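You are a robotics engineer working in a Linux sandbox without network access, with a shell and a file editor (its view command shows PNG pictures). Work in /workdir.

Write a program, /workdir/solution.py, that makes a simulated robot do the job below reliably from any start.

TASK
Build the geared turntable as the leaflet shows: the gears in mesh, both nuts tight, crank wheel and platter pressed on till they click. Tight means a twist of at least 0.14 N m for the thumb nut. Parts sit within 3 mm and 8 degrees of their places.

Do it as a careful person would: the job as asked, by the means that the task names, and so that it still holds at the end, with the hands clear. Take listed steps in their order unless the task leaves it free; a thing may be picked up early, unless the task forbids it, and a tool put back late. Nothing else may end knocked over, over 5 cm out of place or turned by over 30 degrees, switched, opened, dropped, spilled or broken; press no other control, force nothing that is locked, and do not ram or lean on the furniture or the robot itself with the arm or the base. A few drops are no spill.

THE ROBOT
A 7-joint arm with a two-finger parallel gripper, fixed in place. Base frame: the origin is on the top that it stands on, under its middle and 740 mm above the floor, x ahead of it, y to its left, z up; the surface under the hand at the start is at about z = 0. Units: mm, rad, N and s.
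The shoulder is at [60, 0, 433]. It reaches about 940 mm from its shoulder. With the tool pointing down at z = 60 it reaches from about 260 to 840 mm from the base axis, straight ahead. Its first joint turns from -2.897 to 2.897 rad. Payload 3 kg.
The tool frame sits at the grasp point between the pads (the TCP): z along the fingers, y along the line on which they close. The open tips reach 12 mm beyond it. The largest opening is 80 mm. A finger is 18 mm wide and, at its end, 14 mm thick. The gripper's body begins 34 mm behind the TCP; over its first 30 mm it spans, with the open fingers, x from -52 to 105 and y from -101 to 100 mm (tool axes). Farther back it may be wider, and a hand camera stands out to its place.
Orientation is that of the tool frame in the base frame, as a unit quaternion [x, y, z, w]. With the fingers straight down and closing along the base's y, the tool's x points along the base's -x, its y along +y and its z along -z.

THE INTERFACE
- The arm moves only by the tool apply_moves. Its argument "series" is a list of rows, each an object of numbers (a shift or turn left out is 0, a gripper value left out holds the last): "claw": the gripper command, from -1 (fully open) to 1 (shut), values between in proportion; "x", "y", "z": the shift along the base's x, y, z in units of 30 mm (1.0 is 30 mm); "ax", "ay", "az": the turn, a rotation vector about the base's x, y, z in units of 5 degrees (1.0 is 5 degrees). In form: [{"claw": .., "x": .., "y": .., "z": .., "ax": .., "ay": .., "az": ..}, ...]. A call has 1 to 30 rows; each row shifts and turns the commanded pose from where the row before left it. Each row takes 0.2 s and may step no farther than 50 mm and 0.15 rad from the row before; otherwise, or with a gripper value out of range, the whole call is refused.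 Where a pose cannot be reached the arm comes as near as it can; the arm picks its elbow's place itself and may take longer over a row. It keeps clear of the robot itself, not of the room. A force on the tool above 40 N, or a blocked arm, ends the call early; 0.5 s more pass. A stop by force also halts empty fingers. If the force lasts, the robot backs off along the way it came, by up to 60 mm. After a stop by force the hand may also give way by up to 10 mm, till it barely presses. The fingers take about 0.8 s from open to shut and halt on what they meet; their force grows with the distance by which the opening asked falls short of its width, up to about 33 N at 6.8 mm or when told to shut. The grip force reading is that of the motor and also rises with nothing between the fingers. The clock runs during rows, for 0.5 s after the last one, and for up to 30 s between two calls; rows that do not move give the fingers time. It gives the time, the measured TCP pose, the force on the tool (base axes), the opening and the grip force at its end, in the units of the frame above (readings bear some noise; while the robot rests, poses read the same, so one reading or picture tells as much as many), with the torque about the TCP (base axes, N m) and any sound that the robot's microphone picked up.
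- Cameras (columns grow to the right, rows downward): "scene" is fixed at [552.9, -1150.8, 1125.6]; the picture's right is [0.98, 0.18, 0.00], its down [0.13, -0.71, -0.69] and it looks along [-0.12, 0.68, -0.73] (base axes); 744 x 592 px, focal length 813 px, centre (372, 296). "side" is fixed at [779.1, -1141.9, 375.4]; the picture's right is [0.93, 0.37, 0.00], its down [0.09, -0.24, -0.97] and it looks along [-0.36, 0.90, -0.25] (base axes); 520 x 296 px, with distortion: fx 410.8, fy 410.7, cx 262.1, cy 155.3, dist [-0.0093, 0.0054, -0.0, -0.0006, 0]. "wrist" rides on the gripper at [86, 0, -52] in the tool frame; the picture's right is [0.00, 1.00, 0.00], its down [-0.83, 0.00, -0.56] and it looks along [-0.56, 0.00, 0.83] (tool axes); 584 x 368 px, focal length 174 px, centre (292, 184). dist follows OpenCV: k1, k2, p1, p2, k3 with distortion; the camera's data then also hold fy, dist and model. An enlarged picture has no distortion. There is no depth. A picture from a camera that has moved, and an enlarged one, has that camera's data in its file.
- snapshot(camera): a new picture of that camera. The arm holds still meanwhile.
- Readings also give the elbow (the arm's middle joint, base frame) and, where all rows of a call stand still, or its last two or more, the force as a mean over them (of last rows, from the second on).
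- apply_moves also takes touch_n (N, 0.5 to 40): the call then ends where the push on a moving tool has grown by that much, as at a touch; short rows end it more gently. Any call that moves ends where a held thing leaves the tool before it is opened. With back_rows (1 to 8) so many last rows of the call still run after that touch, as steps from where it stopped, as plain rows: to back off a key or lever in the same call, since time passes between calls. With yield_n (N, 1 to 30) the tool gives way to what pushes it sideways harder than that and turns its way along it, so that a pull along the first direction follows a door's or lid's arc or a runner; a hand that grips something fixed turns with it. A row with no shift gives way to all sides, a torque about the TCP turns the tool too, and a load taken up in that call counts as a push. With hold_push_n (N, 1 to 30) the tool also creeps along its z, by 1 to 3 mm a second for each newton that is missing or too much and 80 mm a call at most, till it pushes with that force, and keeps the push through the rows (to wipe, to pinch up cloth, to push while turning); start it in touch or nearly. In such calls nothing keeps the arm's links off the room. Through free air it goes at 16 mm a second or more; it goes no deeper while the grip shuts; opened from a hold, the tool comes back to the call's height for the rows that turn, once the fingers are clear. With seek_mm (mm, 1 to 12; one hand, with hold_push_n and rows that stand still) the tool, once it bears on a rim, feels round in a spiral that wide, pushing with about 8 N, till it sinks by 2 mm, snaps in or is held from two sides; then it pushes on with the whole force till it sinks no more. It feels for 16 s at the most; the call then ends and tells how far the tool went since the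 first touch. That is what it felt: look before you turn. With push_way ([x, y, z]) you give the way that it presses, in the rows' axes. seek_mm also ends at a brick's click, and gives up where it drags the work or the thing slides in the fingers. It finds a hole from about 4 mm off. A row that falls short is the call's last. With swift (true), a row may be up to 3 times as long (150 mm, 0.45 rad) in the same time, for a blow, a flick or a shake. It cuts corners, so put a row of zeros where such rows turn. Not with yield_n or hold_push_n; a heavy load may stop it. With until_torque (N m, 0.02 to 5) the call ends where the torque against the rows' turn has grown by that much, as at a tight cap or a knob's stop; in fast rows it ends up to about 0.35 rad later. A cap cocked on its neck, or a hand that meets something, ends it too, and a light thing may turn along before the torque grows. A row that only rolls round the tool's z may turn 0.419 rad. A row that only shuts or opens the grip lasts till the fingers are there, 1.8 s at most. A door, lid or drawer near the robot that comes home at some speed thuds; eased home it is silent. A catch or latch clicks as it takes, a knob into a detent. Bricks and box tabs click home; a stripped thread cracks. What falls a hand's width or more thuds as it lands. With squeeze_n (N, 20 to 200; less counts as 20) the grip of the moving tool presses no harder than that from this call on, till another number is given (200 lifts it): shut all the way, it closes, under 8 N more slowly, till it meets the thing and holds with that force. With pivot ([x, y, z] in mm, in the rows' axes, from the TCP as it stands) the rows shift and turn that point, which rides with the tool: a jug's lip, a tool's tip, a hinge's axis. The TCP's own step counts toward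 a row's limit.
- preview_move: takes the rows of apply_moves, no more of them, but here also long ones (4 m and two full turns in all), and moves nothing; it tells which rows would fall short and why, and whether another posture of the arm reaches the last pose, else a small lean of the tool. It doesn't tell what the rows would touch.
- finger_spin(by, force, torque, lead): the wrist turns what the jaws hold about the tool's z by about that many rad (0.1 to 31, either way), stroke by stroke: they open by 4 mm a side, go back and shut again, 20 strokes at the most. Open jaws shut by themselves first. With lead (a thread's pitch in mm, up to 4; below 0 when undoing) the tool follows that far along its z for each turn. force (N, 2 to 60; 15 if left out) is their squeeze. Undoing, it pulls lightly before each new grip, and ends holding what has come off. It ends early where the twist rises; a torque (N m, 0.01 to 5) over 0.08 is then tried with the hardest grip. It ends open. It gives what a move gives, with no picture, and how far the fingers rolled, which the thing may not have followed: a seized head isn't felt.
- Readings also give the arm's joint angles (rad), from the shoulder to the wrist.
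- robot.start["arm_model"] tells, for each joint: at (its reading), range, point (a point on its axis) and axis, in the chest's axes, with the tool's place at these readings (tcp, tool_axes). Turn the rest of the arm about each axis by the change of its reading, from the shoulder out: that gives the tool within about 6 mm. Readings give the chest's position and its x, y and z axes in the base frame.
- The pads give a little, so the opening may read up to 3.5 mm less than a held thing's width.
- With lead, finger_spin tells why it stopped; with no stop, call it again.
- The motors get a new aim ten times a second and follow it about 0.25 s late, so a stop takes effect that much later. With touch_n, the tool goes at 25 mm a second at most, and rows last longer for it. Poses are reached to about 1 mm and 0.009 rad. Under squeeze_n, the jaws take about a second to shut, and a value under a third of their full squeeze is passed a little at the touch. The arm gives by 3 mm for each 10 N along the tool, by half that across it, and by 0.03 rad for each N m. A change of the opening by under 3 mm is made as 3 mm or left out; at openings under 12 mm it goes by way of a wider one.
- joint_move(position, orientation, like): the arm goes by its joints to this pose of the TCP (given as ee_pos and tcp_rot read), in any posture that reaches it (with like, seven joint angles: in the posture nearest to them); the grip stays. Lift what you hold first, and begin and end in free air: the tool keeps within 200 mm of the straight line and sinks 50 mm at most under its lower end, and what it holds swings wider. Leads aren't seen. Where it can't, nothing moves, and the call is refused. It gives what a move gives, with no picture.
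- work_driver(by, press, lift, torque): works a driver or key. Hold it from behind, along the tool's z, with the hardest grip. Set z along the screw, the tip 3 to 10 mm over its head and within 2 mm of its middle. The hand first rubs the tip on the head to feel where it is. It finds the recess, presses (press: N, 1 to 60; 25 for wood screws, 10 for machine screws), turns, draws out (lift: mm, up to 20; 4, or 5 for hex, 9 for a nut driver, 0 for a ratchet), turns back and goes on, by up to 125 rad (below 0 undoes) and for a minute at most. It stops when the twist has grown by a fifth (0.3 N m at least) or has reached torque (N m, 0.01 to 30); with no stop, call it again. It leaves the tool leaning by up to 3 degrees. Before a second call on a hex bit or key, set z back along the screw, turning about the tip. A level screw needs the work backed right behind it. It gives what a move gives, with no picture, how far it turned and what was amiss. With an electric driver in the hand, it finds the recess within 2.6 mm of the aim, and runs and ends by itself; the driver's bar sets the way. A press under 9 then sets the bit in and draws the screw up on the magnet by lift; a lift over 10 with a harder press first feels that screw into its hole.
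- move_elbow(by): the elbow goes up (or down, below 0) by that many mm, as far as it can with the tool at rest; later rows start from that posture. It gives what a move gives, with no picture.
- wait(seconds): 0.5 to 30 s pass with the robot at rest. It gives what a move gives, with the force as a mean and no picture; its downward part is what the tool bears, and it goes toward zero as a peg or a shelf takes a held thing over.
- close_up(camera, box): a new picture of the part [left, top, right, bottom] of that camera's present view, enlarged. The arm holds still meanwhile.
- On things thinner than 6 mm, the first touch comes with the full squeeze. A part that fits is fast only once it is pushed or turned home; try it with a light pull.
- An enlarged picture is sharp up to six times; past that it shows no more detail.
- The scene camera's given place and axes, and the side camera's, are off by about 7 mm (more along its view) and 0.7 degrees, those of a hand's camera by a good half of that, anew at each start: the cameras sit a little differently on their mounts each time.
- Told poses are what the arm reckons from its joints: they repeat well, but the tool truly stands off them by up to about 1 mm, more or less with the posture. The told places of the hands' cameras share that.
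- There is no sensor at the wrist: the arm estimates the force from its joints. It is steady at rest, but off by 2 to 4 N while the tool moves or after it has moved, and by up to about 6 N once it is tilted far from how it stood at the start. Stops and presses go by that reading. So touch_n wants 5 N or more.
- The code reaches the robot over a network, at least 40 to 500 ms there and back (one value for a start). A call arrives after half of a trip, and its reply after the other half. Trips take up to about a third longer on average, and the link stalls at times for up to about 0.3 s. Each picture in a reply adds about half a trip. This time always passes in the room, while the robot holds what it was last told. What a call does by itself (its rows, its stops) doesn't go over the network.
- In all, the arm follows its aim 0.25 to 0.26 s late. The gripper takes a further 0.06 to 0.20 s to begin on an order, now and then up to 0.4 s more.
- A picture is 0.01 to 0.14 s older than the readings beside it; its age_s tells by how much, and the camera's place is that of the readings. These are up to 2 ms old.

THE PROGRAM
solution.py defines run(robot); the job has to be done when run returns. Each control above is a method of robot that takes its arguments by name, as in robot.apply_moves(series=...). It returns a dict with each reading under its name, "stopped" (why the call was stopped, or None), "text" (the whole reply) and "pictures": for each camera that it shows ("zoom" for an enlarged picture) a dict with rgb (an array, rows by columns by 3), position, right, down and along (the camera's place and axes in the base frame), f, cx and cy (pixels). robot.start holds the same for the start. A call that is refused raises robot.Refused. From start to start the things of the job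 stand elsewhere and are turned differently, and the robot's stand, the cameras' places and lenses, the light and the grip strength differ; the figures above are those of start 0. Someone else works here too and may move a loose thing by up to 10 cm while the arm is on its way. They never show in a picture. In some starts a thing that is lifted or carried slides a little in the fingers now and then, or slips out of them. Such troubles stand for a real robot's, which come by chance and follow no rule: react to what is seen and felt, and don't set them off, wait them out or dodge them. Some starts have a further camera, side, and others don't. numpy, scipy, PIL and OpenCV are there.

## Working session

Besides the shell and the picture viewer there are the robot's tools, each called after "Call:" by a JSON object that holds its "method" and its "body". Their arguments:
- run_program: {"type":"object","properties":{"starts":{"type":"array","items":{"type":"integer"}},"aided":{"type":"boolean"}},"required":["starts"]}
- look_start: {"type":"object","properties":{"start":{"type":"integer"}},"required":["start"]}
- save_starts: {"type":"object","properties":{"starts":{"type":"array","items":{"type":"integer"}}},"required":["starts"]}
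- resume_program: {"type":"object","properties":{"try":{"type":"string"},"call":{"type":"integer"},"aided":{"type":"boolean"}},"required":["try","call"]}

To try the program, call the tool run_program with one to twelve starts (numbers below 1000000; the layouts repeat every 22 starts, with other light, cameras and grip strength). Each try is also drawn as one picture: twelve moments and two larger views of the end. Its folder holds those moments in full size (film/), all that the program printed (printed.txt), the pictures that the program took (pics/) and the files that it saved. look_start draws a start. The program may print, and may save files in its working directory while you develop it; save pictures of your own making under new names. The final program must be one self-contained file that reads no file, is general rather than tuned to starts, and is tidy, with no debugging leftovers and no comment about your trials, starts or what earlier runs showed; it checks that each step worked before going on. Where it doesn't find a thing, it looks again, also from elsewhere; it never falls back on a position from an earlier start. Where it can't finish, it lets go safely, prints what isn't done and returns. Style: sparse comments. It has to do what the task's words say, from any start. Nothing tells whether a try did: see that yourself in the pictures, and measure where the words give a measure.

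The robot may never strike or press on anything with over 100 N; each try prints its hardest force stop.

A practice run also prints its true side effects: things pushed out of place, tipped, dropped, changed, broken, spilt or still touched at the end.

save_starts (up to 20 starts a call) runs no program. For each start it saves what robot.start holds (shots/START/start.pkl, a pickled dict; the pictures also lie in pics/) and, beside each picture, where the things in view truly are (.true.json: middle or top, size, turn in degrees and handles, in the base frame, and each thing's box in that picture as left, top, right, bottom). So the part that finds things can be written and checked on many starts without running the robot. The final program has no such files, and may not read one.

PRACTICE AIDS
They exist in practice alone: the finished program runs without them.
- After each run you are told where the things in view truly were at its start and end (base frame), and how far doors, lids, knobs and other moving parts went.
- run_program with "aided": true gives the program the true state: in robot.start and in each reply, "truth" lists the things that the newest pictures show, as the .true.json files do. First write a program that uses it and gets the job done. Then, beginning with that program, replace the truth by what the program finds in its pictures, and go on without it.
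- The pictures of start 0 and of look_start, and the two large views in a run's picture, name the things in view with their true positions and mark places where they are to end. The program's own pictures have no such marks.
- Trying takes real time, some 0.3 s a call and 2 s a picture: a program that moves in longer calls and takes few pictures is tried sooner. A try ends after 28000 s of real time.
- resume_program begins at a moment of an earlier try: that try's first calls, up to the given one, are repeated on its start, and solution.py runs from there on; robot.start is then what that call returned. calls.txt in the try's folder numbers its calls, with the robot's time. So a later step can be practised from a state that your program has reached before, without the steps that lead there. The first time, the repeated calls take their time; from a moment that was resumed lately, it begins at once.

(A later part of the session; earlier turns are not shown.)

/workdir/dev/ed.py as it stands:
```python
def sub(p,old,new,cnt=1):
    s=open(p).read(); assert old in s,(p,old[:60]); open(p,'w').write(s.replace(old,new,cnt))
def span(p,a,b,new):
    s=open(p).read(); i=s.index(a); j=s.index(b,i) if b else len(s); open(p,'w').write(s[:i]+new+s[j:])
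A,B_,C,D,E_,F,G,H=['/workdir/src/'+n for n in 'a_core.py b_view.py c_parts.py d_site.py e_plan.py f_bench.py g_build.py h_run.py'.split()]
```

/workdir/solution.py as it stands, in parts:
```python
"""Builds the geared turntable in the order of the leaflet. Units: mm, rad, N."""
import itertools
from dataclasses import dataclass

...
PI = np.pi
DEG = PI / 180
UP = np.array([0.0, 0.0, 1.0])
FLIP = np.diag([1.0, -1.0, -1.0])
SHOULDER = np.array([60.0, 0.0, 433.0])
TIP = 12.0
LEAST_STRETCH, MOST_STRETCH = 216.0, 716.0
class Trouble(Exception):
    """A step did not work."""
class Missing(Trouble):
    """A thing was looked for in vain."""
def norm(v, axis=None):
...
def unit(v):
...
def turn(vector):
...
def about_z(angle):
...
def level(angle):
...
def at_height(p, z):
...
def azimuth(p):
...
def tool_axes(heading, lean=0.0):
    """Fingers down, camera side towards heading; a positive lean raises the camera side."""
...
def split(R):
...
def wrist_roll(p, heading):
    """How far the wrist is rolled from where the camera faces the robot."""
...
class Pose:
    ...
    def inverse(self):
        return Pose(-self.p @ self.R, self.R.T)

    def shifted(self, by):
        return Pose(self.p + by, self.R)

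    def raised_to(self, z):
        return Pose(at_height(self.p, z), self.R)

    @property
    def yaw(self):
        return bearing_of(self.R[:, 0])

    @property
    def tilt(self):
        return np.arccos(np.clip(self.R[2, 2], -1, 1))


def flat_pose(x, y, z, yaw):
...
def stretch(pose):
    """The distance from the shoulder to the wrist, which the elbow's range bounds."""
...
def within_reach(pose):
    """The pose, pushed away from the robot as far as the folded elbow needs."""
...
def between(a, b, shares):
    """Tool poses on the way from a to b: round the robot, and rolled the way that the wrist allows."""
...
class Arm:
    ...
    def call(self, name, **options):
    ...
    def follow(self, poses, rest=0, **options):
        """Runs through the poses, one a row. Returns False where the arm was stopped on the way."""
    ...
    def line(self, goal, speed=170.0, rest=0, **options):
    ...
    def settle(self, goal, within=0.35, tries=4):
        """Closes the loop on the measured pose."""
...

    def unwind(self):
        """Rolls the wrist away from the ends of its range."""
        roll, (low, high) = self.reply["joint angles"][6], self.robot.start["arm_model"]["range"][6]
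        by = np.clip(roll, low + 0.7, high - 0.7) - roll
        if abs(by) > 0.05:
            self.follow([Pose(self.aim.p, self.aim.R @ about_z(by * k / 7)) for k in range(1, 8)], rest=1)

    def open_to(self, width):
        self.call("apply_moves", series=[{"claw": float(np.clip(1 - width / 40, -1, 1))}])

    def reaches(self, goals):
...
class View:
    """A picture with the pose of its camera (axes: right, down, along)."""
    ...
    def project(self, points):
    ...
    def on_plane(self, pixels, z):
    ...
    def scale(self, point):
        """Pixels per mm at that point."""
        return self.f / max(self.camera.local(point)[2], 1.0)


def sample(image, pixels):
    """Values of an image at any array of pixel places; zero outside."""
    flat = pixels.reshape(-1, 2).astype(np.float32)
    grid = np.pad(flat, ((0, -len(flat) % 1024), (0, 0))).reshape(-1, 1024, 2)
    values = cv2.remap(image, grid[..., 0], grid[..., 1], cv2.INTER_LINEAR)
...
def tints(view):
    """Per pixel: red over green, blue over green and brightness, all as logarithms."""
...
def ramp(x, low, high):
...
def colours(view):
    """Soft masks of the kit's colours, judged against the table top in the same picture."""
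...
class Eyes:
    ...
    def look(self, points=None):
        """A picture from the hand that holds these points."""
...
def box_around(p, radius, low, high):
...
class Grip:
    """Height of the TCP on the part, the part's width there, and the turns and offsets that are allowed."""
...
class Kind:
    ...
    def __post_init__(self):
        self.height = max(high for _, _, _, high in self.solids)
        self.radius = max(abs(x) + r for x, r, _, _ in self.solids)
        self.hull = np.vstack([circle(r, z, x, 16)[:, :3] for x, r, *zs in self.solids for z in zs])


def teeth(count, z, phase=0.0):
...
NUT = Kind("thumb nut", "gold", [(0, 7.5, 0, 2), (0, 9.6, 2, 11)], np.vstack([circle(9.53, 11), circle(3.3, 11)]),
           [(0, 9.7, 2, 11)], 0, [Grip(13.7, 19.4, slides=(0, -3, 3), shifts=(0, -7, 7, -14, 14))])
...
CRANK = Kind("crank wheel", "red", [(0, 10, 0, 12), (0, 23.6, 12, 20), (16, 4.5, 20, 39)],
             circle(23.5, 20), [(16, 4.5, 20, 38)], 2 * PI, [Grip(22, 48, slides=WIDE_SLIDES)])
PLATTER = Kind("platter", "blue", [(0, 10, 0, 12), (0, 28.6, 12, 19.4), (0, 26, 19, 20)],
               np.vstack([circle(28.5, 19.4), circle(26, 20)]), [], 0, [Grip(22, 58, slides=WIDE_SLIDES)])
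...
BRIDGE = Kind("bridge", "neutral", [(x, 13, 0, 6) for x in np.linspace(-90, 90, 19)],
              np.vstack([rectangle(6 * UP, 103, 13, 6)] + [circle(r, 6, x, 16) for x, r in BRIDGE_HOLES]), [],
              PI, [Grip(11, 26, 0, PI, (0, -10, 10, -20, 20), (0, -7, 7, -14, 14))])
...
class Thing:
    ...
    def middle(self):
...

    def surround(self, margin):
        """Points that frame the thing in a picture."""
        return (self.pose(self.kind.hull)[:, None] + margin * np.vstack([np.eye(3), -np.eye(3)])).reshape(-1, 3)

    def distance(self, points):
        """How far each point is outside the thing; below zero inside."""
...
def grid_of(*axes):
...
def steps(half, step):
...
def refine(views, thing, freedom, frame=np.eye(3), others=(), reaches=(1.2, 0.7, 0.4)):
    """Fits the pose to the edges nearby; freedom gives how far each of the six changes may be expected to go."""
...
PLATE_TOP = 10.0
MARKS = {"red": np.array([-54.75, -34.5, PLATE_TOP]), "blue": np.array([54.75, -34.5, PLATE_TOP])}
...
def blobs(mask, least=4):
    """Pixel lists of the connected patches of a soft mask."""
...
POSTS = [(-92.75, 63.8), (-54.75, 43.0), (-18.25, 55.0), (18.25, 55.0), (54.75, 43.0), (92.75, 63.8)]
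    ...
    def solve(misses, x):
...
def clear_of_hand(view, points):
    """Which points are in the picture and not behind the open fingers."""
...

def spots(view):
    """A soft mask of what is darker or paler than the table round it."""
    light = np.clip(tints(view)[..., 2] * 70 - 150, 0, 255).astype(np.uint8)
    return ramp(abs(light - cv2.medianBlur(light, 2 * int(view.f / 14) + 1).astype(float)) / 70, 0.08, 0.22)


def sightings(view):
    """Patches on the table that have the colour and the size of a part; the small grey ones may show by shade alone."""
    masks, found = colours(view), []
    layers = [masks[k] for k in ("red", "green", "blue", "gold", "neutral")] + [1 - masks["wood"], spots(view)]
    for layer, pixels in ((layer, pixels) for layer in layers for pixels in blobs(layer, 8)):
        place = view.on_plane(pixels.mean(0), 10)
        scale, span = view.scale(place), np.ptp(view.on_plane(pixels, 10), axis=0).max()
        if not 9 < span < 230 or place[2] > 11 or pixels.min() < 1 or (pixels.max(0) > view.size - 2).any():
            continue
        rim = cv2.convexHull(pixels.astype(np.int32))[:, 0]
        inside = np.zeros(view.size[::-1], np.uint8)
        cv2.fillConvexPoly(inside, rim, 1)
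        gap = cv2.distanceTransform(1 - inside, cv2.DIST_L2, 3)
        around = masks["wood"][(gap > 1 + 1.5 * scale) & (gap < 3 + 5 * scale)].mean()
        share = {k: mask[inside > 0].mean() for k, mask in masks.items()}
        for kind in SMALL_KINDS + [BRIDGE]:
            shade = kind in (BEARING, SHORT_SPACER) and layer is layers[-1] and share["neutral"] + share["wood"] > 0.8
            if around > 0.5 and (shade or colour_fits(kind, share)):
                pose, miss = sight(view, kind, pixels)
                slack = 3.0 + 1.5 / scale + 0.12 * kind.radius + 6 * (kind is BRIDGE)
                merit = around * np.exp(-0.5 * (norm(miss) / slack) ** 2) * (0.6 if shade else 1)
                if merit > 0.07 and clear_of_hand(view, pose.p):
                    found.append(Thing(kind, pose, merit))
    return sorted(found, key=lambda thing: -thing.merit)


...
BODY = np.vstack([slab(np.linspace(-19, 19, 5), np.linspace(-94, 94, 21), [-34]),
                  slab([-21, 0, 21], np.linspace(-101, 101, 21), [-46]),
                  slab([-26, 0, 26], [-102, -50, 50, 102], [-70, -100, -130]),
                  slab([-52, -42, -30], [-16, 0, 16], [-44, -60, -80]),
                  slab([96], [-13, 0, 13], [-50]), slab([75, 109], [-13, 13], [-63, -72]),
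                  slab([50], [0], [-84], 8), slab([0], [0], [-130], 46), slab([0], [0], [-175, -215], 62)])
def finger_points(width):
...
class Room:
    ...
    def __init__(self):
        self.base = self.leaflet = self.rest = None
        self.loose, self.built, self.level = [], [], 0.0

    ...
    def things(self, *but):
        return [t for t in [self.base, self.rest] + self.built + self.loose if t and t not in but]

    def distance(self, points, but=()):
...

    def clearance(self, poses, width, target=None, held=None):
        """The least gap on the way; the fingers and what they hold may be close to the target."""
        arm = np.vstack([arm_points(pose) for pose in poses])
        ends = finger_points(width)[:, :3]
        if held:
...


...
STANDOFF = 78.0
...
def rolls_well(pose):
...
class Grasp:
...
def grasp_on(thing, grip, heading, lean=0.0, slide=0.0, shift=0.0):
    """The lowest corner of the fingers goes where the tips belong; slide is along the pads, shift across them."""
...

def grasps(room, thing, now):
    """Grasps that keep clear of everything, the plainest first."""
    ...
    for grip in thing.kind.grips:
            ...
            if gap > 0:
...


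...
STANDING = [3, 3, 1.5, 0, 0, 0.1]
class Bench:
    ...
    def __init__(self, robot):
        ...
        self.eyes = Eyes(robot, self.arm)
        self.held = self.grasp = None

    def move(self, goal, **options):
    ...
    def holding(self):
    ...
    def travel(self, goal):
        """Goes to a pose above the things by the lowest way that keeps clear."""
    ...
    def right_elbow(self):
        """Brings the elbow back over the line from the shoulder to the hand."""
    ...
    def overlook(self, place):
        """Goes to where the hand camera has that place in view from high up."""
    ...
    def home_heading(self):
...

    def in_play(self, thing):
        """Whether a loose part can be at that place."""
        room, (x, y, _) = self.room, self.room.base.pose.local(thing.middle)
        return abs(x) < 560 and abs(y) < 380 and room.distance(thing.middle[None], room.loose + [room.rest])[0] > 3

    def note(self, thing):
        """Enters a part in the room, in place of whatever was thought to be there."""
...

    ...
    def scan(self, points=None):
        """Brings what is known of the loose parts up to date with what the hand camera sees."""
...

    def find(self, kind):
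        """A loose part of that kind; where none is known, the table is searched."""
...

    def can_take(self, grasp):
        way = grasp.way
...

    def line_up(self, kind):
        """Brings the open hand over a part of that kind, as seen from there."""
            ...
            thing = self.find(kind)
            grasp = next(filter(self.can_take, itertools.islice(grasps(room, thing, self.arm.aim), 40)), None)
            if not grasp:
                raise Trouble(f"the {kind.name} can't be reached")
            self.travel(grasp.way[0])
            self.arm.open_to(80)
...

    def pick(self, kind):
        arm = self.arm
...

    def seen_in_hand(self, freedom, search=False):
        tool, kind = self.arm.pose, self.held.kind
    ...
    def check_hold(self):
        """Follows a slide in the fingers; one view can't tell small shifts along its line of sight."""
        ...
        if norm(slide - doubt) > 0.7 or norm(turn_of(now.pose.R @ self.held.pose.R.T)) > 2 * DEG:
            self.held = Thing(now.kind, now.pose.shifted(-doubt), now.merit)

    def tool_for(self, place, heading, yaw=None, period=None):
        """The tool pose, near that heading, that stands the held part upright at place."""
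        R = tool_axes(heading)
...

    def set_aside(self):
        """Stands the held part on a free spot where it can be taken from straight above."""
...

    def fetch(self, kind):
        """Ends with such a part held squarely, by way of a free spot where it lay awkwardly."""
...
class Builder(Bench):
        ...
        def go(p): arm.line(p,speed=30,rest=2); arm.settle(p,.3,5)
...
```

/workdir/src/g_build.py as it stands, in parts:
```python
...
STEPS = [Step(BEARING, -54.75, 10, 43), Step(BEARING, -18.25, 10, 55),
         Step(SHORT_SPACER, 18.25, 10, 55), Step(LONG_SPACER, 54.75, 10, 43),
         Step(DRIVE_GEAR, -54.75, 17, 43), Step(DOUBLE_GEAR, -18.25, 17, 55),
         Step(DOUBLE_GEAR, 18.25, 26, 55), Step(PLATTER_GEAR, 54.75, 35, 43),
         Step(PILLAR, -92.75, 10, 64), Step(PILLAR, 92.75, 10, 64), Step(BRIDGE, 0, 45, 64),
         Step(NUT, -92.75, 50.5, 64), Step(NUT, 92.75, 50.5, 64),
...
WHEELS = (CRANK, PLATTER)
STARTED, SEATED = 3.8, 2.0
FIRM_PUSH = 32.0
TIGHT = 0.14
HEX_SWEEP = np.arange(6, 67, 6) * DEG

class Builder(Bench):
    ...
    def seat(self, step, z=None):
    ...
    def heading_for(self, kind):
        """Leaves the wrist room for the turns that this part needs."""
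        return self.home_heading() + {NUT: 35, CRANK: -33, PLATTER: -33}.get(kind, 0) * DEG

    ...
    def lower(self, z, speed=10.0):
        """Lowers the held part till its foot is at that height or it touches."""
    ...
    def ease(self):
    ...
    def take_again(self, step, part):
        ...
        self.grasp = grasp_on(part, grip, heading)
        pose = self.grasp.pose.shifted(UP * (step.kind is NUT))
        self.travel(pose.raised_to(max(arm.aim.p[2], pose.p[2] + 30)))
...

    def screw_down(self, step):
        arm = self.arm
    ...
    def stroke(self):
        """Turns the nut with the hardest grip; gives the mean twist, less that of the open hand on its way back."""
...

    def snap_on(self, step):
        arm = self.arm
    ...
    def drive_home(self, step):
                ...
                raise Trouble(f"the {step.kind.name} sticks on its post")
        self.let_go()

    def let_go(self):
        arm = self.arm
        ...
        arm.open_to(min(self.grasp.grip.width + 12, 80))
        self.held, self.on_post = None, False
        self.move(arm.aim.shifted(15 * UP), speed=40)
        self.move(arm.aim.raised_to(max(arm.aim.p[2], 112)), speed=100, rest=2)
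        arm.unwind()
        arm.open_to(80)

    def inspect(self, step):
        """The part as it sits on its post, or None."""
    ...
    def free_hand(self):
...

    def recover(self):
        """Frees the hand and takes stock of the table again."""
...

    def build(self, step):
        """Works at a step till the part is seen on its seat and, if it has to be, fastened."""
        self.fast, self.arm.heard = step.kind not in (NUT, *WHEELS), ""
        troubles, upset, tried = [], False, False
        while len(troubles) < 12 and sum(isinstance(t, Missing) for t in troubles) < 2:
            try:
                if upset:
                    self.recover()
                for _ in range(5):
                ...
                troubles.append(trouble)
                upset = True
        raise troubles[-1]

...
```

```bash
cd /workdir; cp -r src /tmp/src_before_rescue; cat dev/build.py; cat > src/ef_fallen.py <<'E'


# ---------------------------------------------------------------- fallen parts

PLATE_BOX = grid_of([-112, 112], [-40, 40], [0, PLATE_TOP])
GOOD_OVERLAP = 0.62


def cover(view, bodies, margin=0.0):
    """A soft mask of the pixels that these convex bodies cover."""
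    image = np.zeros(view.size[::-1], np.uint8)
    for points in bodies:
        if view.camera.local(points)[:, 2].min() > 10:
            rim = cv2.convexHull((16 * view.project(points)).astype(np.int32))
            cv2.fillConvexPoly(image, rim, 255, cv2.LINE_AA, 4)
            if margin:
                cv2.polylines(image, [rim], True, 255, int(2 * margin * view.scale(points[0])) + 1, cv2.LINE_AA, 4)
    return image / np.float32(255)


def traces(view, room, kind):
    """What may be a stray part of that kind in the picture, and how much each pixel can tell."""
    masks, base = colours(view), room.base
    mask, plate, posts = masks[kind.colour], cover(view, [base.pose(PLATE_BOX)], 1.5), list(base.bodies[:len(POSTS)])
    alike, others = [], []
    for thing in room.things(base, room.fallen):
        shares_colour = thing.kind.colour == kind.colour or {thing.kind.colour, kind.colour} == {"neutral", "blue"}
        (alike if shares_colour else others).extend(thing.bodies)
    if kind.colour == "neutral":
        mask = plate * spots(view) + (1 - plate) * np.maximum(mask, ramp(shade(view), 0.1, 0.22))
        alike += posts
    if kind is PLATTER:
        mask = np.maximum(mask, masks["neutral"] * (1 - plate))
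    alike += [base.pose(middle + grid_of([-15, 15], [-2.5, 2.5], [0])) for middle in MARKS.values()]
    size = 2 * int(view.f / 200) + 3
    mask = cv2.morphologyEx(mask, cv2.MORPH_CLOSE, cv2.getStructuringElement(cv2.MORPH_ELLIPSE, (size, size)))
    pixels = np.dstack(np.meshgrid(*map(np.arange, view.size)))
    weight = (1 - cover(view, alike, 2)) * np.maximum(mask, 1 - cover(view, others + posts, 1))
    weight *= clear_of_hand(view, view.on_plane(pixels, 0))
    return mask * weight, weight


def strays(view, room, kind):
    """Places of the patches that no known thing accounts for, the likeliest first."""
    found = []
    for pixels in blobs(traces(view, room, kind)[0], 8):
        place = view.on_plane(pixels.mean(0), 10)
        if place[2] < 11 and room.in_bounds(place):
            share = len(pixels) / max(cover(view, Thing(kind, flat_pose(*place[:2], 0, 0)).bodies).sum(), 1)
            if 0.25 < share < 2.2:
                found.append((abs(np.log(share)), place))
    return [place for _, place in sorted(found, key=lambda entry: entry[0])]


def crossing(views, masks):
    """The point where the sight lines through the masks' middles meet."""
    lines, sums = 1e-6 * np.eye(3), np.zeros(3)
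    for view, mask in zip(views, masks):
        m = cv2.moments(mask)
        if m["m00"] > 1:
            way = unit(view.on_plane([m["m10"] / m["m00"], m["m01"] / m["m00"]], 0) - view.camera.p)
            across = np.eye(3) - np.outer(way, way)
            lines, sums = lines + across, sums + across @ view.camera.p
    return np.linalg.solve(lines, sums)


def attitudes(kind):
    if kind is BRIDGE:
        return [about_z(yaw) for yaw in np.arange(0, PI, 6 * DEG)]
    tilts = np.linspace(0, PI / 2, 5) if kind.reversible else np.linspace(0, PI, 9)
    return [about_z(heading) @ turn([0, tilt, 0]) @ about_z(spin) for tilt in tilts
            for heading in np.linspace(0, 2 * PI, max(1, round(16 * np.sin(tilt))), endpoint=False)
            for spin in np.arange(4 if kind is CRANK else 1) * PI / 2]


def match_fallen(views, room, kind, place):
    """The pose, in any attitude, that rests on something and whose silhouettes agree best with the views."""
    size = np.hypot(kind.radius, kind.height / 2)
    views = [view.shrunk(min(1.0, max(1.0, 36 / size) / view.scale(place))) for view in views]
    masks, weights = zip(*(traces(view, room, kind) for view in views))
    masks = [mask * cover(view, [box_around(place, size + 12, 0, 2 * min(size, 25))]) for view, mask in zip(views, masks)]
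    centre = crossing(views, masks)

    def placed(middle, R):
        return Thing(kind, Pose(middle - R @ UP * kind.height / 2, R))

    def drawn(thing):
        return [cover(view, thing.bodies) * weight for view, weight in zip(views, weights)]

    def judged(middle, R):
        thing = placed(middle, R)
        pairs, points = list(zip(drawn(thing), masks)), thing.pose(kind.hull)
        overlap = sum(np.minimum(*pair).sum() for pair in pairs) / (1 + sum(np.maximum(*pair).sum() for pair in pairs))
        gap = min(points[:, 2].min() - room.level, room.distance(points, [room.fallen]).min())
        thing.merit = overlap - 0.012 * max(0, abs(gap) - 1)
        return thing

    def polished(best):
        for step in (3, 1.5, 0.7, 0.35):
            for _ in range(5):
                before = best
                for change in np.vstack([np.eye(6), -np.eye(6)]) * step:
                    trial = judged(best.middle + change[:3], turn(change[3:] / size) @ best.pose.R)
                    best = trial if trial.merit > best.merit else best
                if best is before:
                    break
        return best

    trials = [judged(2 * centre - crossing(views, drawn(placed(centre, R))), R) for R in attitudes(kind)]
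    return max(map(polished, sorted(trials, key=lambda t: -t.merit)[:6]), key=lambda t: t.merit)


def fallen_grasps(room, thing):
    """Grasps across a fallen part, first those from which it can be stood up in one go."""
    kind, options = thing.kind, []
    poses = [thing.pose] + [thing.pose @ Pose(kind.height * UP, FLIP)] * kind.reversible
    turns = [(lean, tool_axes(heading, lean)) for lean in steps(PI, 5 * DEG)
             for heading in np.arange(0, 2 * PI, PI if kind is BRIDGE else 15 * DEG)]
    for pose, (x, radius, low, high), (lean, R) in itertools.product(poses, kind.solids, turns):
        slant = np.arccos(np.clip(-pose.R[2] @ R[:, 2], -1, 1))
        if slant < 56 * DEG and high - low >= 6 and abs(x) < 25:
            cost = max(0, lean - 50 * DEG, -28 * DEG - lean) / (2 * DEG) + slant / (8 * DEG) + abs(x) / 5
            anchor = pose([x, 0, max((low + high) / 2, high - 10)])
            options += [(cost + extra, anchor, pose.R @ R, Grip(high, 2 * radius), depth, play)
                        for extra, depth, play in ((0, 3, 14), (2, 8, 14), (5, 3, 7), (7, 8, 7))]

    def graded(anchor, R, grip, depth, play):
        pose = Pose(anchor - R @ [-np.clip(10 * R[2, 0], -4, 4), 0, depth], R)
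        fingers = finger_points(grip.width + 1)[:, :3]
        pose = pose.shifted(UP * max(0, room.level + 1.5 - pose(finger_points(grip.width + play)[:, :3])[:, 2].min()))
        along, _, deep = pose.local(anchor)
        if abs(along) < 8 and deep < 10.5 and thing.distance(pose(fingers)).min() > -0.5:
            return graded_grasp(room, thing, Grasp(pose, grip, min(80.0, grip.width + play), False))
    return cheapest_first(options, graded)
E
python3 - <<'E'
import sys; sys.path.insert(0,'dev')
from ed import *
# core
sub(A,'''    def open_to(self, width):
        self.call("apply_moves", series=[{"claw": float(np.clip(1 - width / 40, -1, 1))}])
''','''    def roll(self, by, rate=0.4):
        count = int(np.ceil(abs(by) / rate))
        return not count or self.follow([Pose(self.aim.p, self.aim.R @ about_z(by * k / count)) for k in range(1, count + 1)])

    def unwind(self):
        """Rolls the wrist away from the ends of its range."""
        roll, (low, high) = self.reply["joint angles"][6], self.robot.start["arm_model"]["range"][6]
        self.roll(np.clip(roll, low + 0.7, high - 0.7) - roll, 0.14)

    def open_to(self, width, squeeze=200):
        """A stop by force halts the fingers, so they are told again."""
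        for _ in range(2):
            self.call("apply_moves", series=[{"claw": float(np.clip(1 - width / 40, -1, 1))}], squeeze_n=squeeze)
            if not self.stopped:
                return
            self.aim = self.pose
''')
span(A,'    def unwind(self):','    def roll(self','')
# view
sub(B_,'''        return self.f / max(self.camera.local(point)[2], 1.0)
''','''        return self.f / max(self.camera.local(point)[2], 1.0)

    def shrunk(self, factor):
        cx, cy = factor * (self.centre + 0.5)
        rgb = cv2.resize(self.rgb, None, fx=factor, fy=factor, interpolation=cv2.INTER_AREA)
        return View(dict(rgb=rgb, f=factor * self.f, cx=cx, cy=cy), self.camera, self.tool, self.width)
''')
# parts
sub(C,'''for x, r, *zs in self.solids for z in zs])
''','''for x, r, *zs in self.solids for z in zs])
        self.reversible = len({solid[1:] for solid in self.solids}) == 1
''')
sub(C,'''    def surround(self, margin):''','''    @property
    def bodies(self):
        return self.pose(self.kind.hull).reshape(len(self.kind.solids), -1, 3)

    def surround(self, margin):''')
span(D,'def spots(view):','def sightings','''def shade(view):
    """How much paler each pixel is than its surroundings."""
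    light = np.clip(tints(view)[..., 2] * 70 - 150, 0, 255).astype(np.uint8)
    return (light - cv2.medianBlur(light, 2 * int(view.f / 14) + 1).astype(float)) / 70


def spots(view):
    return ramp(abs(shade(view)), 0.08, 0.22)


''')
sub(D,'shade = kind in','faint = kind in'); sub(D,'(shade or colour_fits','(faint or colour_fits'); sub(D,'0.6 if shade else 1','0.6 if faint else 1')
# plan
sub(E_,'self.base = self.leaflet = self.rest = None','self.base = self.leaflet = self.rest = self.fallen = None')
sub(E_,'[self.base, self.rest] + self.built','[self.base, self.rest, self.fallen] + self.built')
sub(E_,'''    def clearance(self, poses''','''    def in_bounds(self, point):
        x, y, _ = self.base.pose.local(point)
        return abs(x) < 560 and abs(y) < 380 and self.distance(point[None], self.things())[0] > 3

    def clearance(self, poses''')
span(E_,'def grasps(room, thing, now):',None,'''def graded_grasp(room, thing, grasp):
    """The grasp with a cost for tight gaps and a long reach, or None where it can't be made."""
    reach = stretch(grasp.pose)
    if LEAST_STRETCH + 1 < reach < MOST_STRETCH and rolls_well(grasp.pose) and room.clearance([grasp.pose], grasp.opening, thing) > 0:
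        way, held = grasp.way, Thing(thing.kind, grasp.pose.inverse() @ thing.pose)
        gap = min(room.clearance(way, grasp.opening, thing), room.clearance(way[:-3], grasp.grip.width, thing, held))
        bent = norm(way[0].p - grasp.pose([0, 0, -STANDOFF]))
        if gap > 0:
            return 5 * (not grasp.plain) + max(0, reach - 708) / 2 + bent / 8 + 0.2 * max(0, 9 - gap) ** 2, grasp


def cheapest_first(options, graded):
    """Each option begins with its least cost, and is worked out only once that can still win."""
    ranked = []
    for cost, *option in sorted(options, key=lambda entry: entry[0]):
        while ranked and ranked[0][0] <= cost:
            yield ranked.pop(0)[1]
        result = graded(*option)
        if result:
            ranked = sorted(ranked + [(cost + result[0], result[1])], key=lambda entry: entry[0])
    yield from (grasp for _, grasp in ranked)


def grasps(room, thing, now):
    """Grasps on a standing part that keep clear of everything, the plainest first."""
    roll_now, options = wrist_roll(now.p, split(now.R)[0]), []
    for grip in thing.kind.grips:
        first = thing.pose.yaw + grip.turn if grip.period else split(now.R)[0]
        for heading in first + np.arange(0, 2 * PI - 0.01, grip.period or 7.5 * DEG):
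            roll = abs(wrist_roll(thing.pose.p, heading) - roll_now)
            options += [(grip.cost + roll + abs(lean) / (4 * DEG) + (abs(slide) + abs(shift)) / 2, grip, heading, lean, slide, shift)
                        for lean, slide, shift in itertools.product(steps(55, 5) * DEG, grip.slides, grip.shifts)]
    return cheapest_first(options, lambda *option: graded_grasp(room, thing, grasp_on(thing, *option)))
''')
# bench
sub(F,'self.held = self.grasp = None\n','self.held = self.grasp = self.workplace = None\n        self.searched = []\n')
span(F,'    def in_play(self','    def note(self','''    def in_play(self, thing):
        """Whether a part can stand on the table at that place."""
        room = self.room
        return room.in_bounds(thing.middle) and room.distance(thing.middle[None], room.loose + [room.rest])[0] > 3

''')
span(F,'    def find(self, kind):','    def can_take','''    def count(self, kind):
        return sum(t.kind is kind for t in self.room.loose)

    def examine(self, kind, place):
        """Fits a part in any attitude to what lies at that place, as seen from three sides."""
        views, size = [], kind.radius + kind.height / 2
        for roll in (0, 70, -70, 140, 35):
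            heading = azimuth(place) + PI + roll * DEG
            pose = Pose(at_height(place + (24 - size / 3) * level(heading), 115 + size / 2), tool_axes(heading))
            with contextlib.suppress(Trouble):
                self.travel(within_reach(pose))
                views.append(self.eyes.look(box_around(place, size + 35, 0, 30)))
            if len(views) == 3:
                break
        return match_fallen(views, self.room, kind, place) if len(views) > 1 else None

    def rescue(self, kind):
        """Looks for a fallen part of that kind in the present view and stands it on the table."""
        room = self.room
        room.fallen = None
        places = [p for p in strays(self.eyes.look(), room, kind) if sum(k is kind and norm(p - q) < 12 for k, q in self.searched) < 3]
        for place in places[:3]:
            self.searched.append((kind, place))
            thing = self.examine(kind, place)
            if not thing or thing.merit < GOOD_OVERLAP:
                self.searched.append((kind, place))
            elif thing.pose.tilt > 20 * DEG or norm((thing.pose.p - self.workplace)[:2]) > 5:
                return self.stand_up(thing)

    def stand_up(self, thing):
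        arm, room = self.arm, self.room
        room.fallen = thing
        grasp = self.first_in_reach(fallen_grasps(room, thing), thing.kind)
        self.close_in(grasp)
        self.grip(grasp, thing.kind)
        self.held, room.fallen = Thing(thing.kind, grasp.pose.inverse() @ thing.pose), None
        self.move(arm.aim.shifted(4 * UP), speed=20)
        self.move(grasp.way[0], speed=60, rest=1)
        self.set_aside()

    def find(self, kind):
        """A loose part of that kind; where none is known, the table is searched."""
        base = self.room.base.pose
        places = [base([x, y, 0]) for y in (-20, -200, 160) for x in (0, -300, 300)]
        while not self.count(kind):
            if not places:
                raise Missing(f"no {kind.name} is to be seen")
            self.overlook(places.pop(0))
            self.scan()
            if not self.count(kind):
                self.rescue(kind)
        return min((t for t in self.room.loose if t.kind is kind), key=lambda t: abs(norm((t.pose.p - SHOULDER)[:2]) - 500))

''')
sub(F,'''    def line_up(self, kind):''','''    def first_in_reach(self, choice, kind):
        for grasp in filter(self.can_take, itertools.islice(choice, 40)):
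            return grasp
        raise Trouble(f"the {kind.name} can't be reached")

    def line_up(self, kind):''')
sub(F,'''            grasp = next(filter(self.can_take, itertools.islice(grasps(room, thing, self.arm.aim), 40)), None)
            if not grasp:
                raise Trouble(f"the {kind.name} can't be reached")
''','''            grasp = self.first_in_reach(grasps(room, thing, self.arm.aim), kind)
''')
span(F,'    def pick(self, kind):','    def seen_in_hand','''    def close_in(self, grasp):
        arm, way = self.arm, grasp.way
        self.travel(way[0])
        arm.open_to(grasp.opening)
        self.grasp = grasp
        self.move(way[1], rest=1)
        arm.settle(way[1], 0.8)
        if not arm.follow(between(way[1], way[3], np.arange(1, 7) / 6) + between(way[3], way[-1], np.arange(1, 11) / 10), 2, touch_n=10):
            raise Trouble("the fingers met something")
        arm.settle(grasp.pose, 0.6)

    def grip(self, grasp, kind):
        self.arm.open_to(0)
        if not -5 < self.arm.width - grasp.grip.width < 2:
            raise Trouble(f"the {kind.name} is not in the fingers")

    def pick(self, kind):
        arm = self.arm
        thing, grasp, above = self.line_up(kind)
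        self.close_in(grasp)
        beside = self.eyes.look(thing.surround(5))
        freedom = np.multiply(STANDING, [1, 1, 1, 1, 1, kind.period > 0])
        fit = refine([above, beside], thing, freedom, reaches=(2, 1.2, 0.7, 0.4))
        if refine([beside], fit, freedom / 20).merit < 0.4:
            raise Trouble(f"the {kind.name} is no longer there")
        self.room.loose.remove(thing)
        self.grip(grasp, kind)
        local, way = arm.pose.inverse() @ fit.pose, grasp.way
        self.held = Thing(kind, local.shifted([0, -local.p[1], 0]))
        self.held = self.seen_in_hand([0.7, 0.7, 0.05, 0.003, 0.003, 0.05])
        arm.follow(between(arm.aim, way[3], [0.1, 0.3, 0.6, 1]) + way[2::-1], 2)
        self.check_hold()

''')
sub(F,'''            self.held = Thing(now.kind, now.pose.shifted(-doubt), now.merit)
''','''            self.held = Thing(now.kind, now.pose.shifted(-doubt), now.merit)
        if norm(slide - doubt) > 3:
            self.grasp.plain = False
''')
span(F,'    def set_aside(self):','    def fetch(self','''    def settings(self):
        """Ways to rest the held part on a roomy spot of the table, the most upright first."""
        arm, room, held, opening = self.arm, self.room, self.held, self.grasp.opening
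        places = room.base.pose(grid_of(steps(260, 20), np.arange(-180, 61, 20), [0]))
        gaps = room.distance(places + 5 * UP) - min(held.kind.radius, 40)
        radii = norm((places - SHOULDER)[:, :2], axis=1)
        costs = norm(places - arm.aim.p, axis=1) / 8 + np.maximum(0, 65 - gaps) + np.maximum(0, abs(radii - 520) - 170)
        turns = [self.tool_for(places[0], 0).R] + [tool_axes(0, lean * DEG) for lean in steps(65, 5)]
        for R in sorted(turns, key=lambda R: -R[2] @ held.pose.R[:, 2]):
            lowest = (held.pose(held.kind.hull) @ R[2]).min()
            if (BODY[:, :3] @ R[2] - BODY[:, 3]).min() < lowest + 4 or (finger_points(opening)[:, :3] @ R[2]).min() < lowest - 1:
                continue
            for place, roll in itertools.product(places[np.argsort(costs)[:25]], np.array([0, 60, -60, 120, -120, 180]) * DEG):
                turned = about_z(split(arm.aim.R)[0] + azimuth(place) - azimuth(arm.aim.p) + roll) @ R
                down = Grasp(Pose(place - at_height(turned @ held.pose.p, lowest), turned), self.grasp.grip, opening, False)
                if LEAST_STRETCH < stretch(down.pose) < MOST_STRETCH and rolls_well(down.pose):
                    if room.clearance(down.way, opening, held=held) > 1.5:
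                        yield down

    def set_aside(self):
        """Stands the held part on a free spot where it can be taken from straight above."""
        arm, held = self.arm, self.held
        down = self.first_in_reach(self.settings(), held.kind)
        self.travel(down.way[0])
        self.move(down.pose.shifted(14 * UP), speed=80, rest=1)
        arm.line(down.pose.shifted(-UP), speed=8, rest=1, touch_n=6)
        rested = down.pose @ held.pose
        self.note(Thing(held.kind, flat_pose(*rested.p[:2], self.room.level, rested.yaw)))
        self.held = self.grasp = None
        arm.open_to(down.opening)
        arm.follow(down.way[-2::-1], 1)

''')
sub(A,'import itertools\n','import contextlib\nimport itertools\n')
# build
sub(G,'TIGHT = 0.14\n','TIGHT, RELAXED = 0.14, 0.7\nLEAD, STROKE = 0.8 / (2 * PI), 3.6\n')
sub(G,'{NUT: 35, CRANK: -33, PLATTER: -33}.get(kind, 0) * DEG','-33 * DEG * (kind in WHEELS)'); sub(G,'self.home_heading() + -33','self.home_heading() - 33')
sub(G,'pose = self.grasp.pose.shifted(UP * (step.kind is NUT))','pose = self.grasp.pose')
span(G,'    def screw_down(self','    def snap_on','''    def stroke(self, angle, rate, squeeze=200, sink=0.0):
        """Turns the nut on, and goes back with open fingers."""
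        arm = self.arm
        arm.open_to(0, squeeze)
        if not self.holding():
            raise Trouble("the nut is not in the fingers")
        if sink:
            arm.follow([arm.aim.shifted(-sink * UP)])
        turned = arm.roll(angle, rate)
        arm.open_to(self.grasp.opening)
        if not (turned and arm.roll(-angle)):
            raise Trouble(f"the wrist was stopped ({arm.stopped})")

    def twist(self):
        """The twist that the nut bears under the hardest grip: a mean of noisy readings, less that of the open hand."""
        arm, means = self.arm, []
        for width, angle in ((0, 0.02), (self.grasp.opening, -0.02)):
            arm.open_to(width)
            readings = []
            for _ in range(25):
                arm.roll(angle)
                readings.append(arm.reply["torque"][2])
            means.append(np.mean(readings))
        # The pads relax before a reading is taken, so it shows only a share of the twist.
        return (means[0] - means[1]) / RELAXED

    def screw_down(self, step):
        """Runs the nut down under a light grip, or tightens it where it is down."""
        arm = self.arm
        self.lower(step.z, speed=5)
        left = max(self.above(step.z), 0)
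        self.ease()
        arm.open_to(self.grasp.opening)
        over = Pose(self.seat(step, step.z + left + TIP + 3.5), tool_axes(split(arm.aim.R)[0]))
        self.move(over, speed=20, rest=1)
        arm.settle(over)
        arm.roll((-1.0 if left < SEATED else -2.4) - arm.reply["joint angles"][6], 0.3)
        if left < SEATED:
            for _ in range(2):
                self.stroke(1.0, 0.1)
            self.fast = self.twist() > TIGHT
            if self.fast:
                return
            arm.roll(-1.4, 0.3)
        for rest in np.arange(max(left, 0.6) + 0.3, 0, -LEAD * STROKE):
            self.stroke(STROKE, 0.4, squeeze=20, sink=np.clip(rest - 0.6, 0, LEAD * STROKE))

''')
sub(G,'''        arm.unwind()
        arm.open_to(80)
''','''        arm.unwind()
        arm.open_to(80)
        self.right_elbow()
''')
sub(G,'''        self.held, self.on_post = None, False
        self.move(arm.aim.shifted(15''','''        self.held, self.grasp, self.on_post = None, None, False
        self.move(arm.aim.shifted(15''')
sub(G,'''            self.let_go()
        self.grasp = None
''','''            self.let_go()
''')
span(G,'    def recover(self):','    def build(self','''    def recover(self, kind, doubtful):
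        """Frees the hand and takes stock of the table again; a part that keeps giving trouble is taken for a fallen one."""
        room, place = self.room, self.arm.pose.p
        self.free_hand()
        self.arm.open_to(80)
        self.overlook(place)
        self.scan()
        if doubtful:
            room.loose = [t for t in room.loose if t.kind is not kind or norm((t.middle - place)[:2]) > 40]
        if self.count(kind) < sum(step.kind is kind for step in STEPS[len(room.built):]):
            self.rescue(kind)

''')
sub(G,'self.recover()','self.recover(step.kind, len(troubles) % 3 == 0)')
sub(G,'''        troubles, upset, tried = [], False, False
''','''        troubles, tried, self.searched = [], False, []
''')
sub(G,'                if upset:\n','                self.workplace = self.seat(step)\n                if troubles:\n')
sub(G,'''                upset = True
''','')
E
python3 dev/build.py && python3 -m pyflakes solution.py 2>&1 | head; sed -n '/def let_go/,/def inspect/p' src/g_build.py
```

```text
import sys,glob
s=''.join(open(f).read() for f in sorted(glob.glob('/workdir/src/*.py')))
open('/workdir/dev/lib.py','w').write(s)
for f in sys.argv[1:]: s+='\n\n'+open(f).read()
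open('/workdir/solution.py','w').write(s)
python3.13: No module named pyflakes
    def let_go(self):
        arm = self.arm
        self.ease()
        arm.open_to(min(self.grasp.grip.width + 12, 80))
        self.held, self.grasp, self.on_post = None, None, False
        self.move(arm.aim.shifted(15 * UP), speed=40)
        self.move(arm.aim.raised_to(max(arm.aim.p[2], 112)), speed=100, rest=2)
        arm.unwind()
        arm.open_to(80)
        self.right_elbow()

    def inspect(self, step):
```

```bash
cd /workdir; ls; ls src dev; wc -l src/*.py solution.py
```

```text
dev
pics
runs
shots
solution.py
src
start0
dev:
build.py
collect.py
data.py
ed.py
exp1.py
exp2.py
exp3.py
exp4.py
exp5.py
exp6.py
exp7.py
exp8.py
exp9.py
fix0.npy
fix1.npy
keep.py
leaf.py
lg.py
lib.py
m1.py
m2.py
m3.py
main1.py
main2.py
sheet.py
st.py
state.py
t1.py
t10.py
t11.py
t12.py
t13.py
t14.py
t15.py
t16.py
t17.py
t18.py
t19.py
t2.py
t20.py
t21.py
t3.py
t4.py
t5.py
t6.py
t7.py
t8.py
t9.py
trace.py
vis0.py

src:
a_core.py
b_view.py
c_parts.py
d_site.py
e_plan.py
ef_fallen.py
f_bench.py
g_build.py
h_run.py
   254 src/a_core.py
   202 src/b_view.py
   198 src/c_parts.py
   200 src/d_site.py
   139 src/e_plan.py
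   134 src/ef_fallen.py
   345 src/f_bench.py
   318 src/g_build.py
    13 src/h_run.py
  1803 solution.py
  3606 total
```

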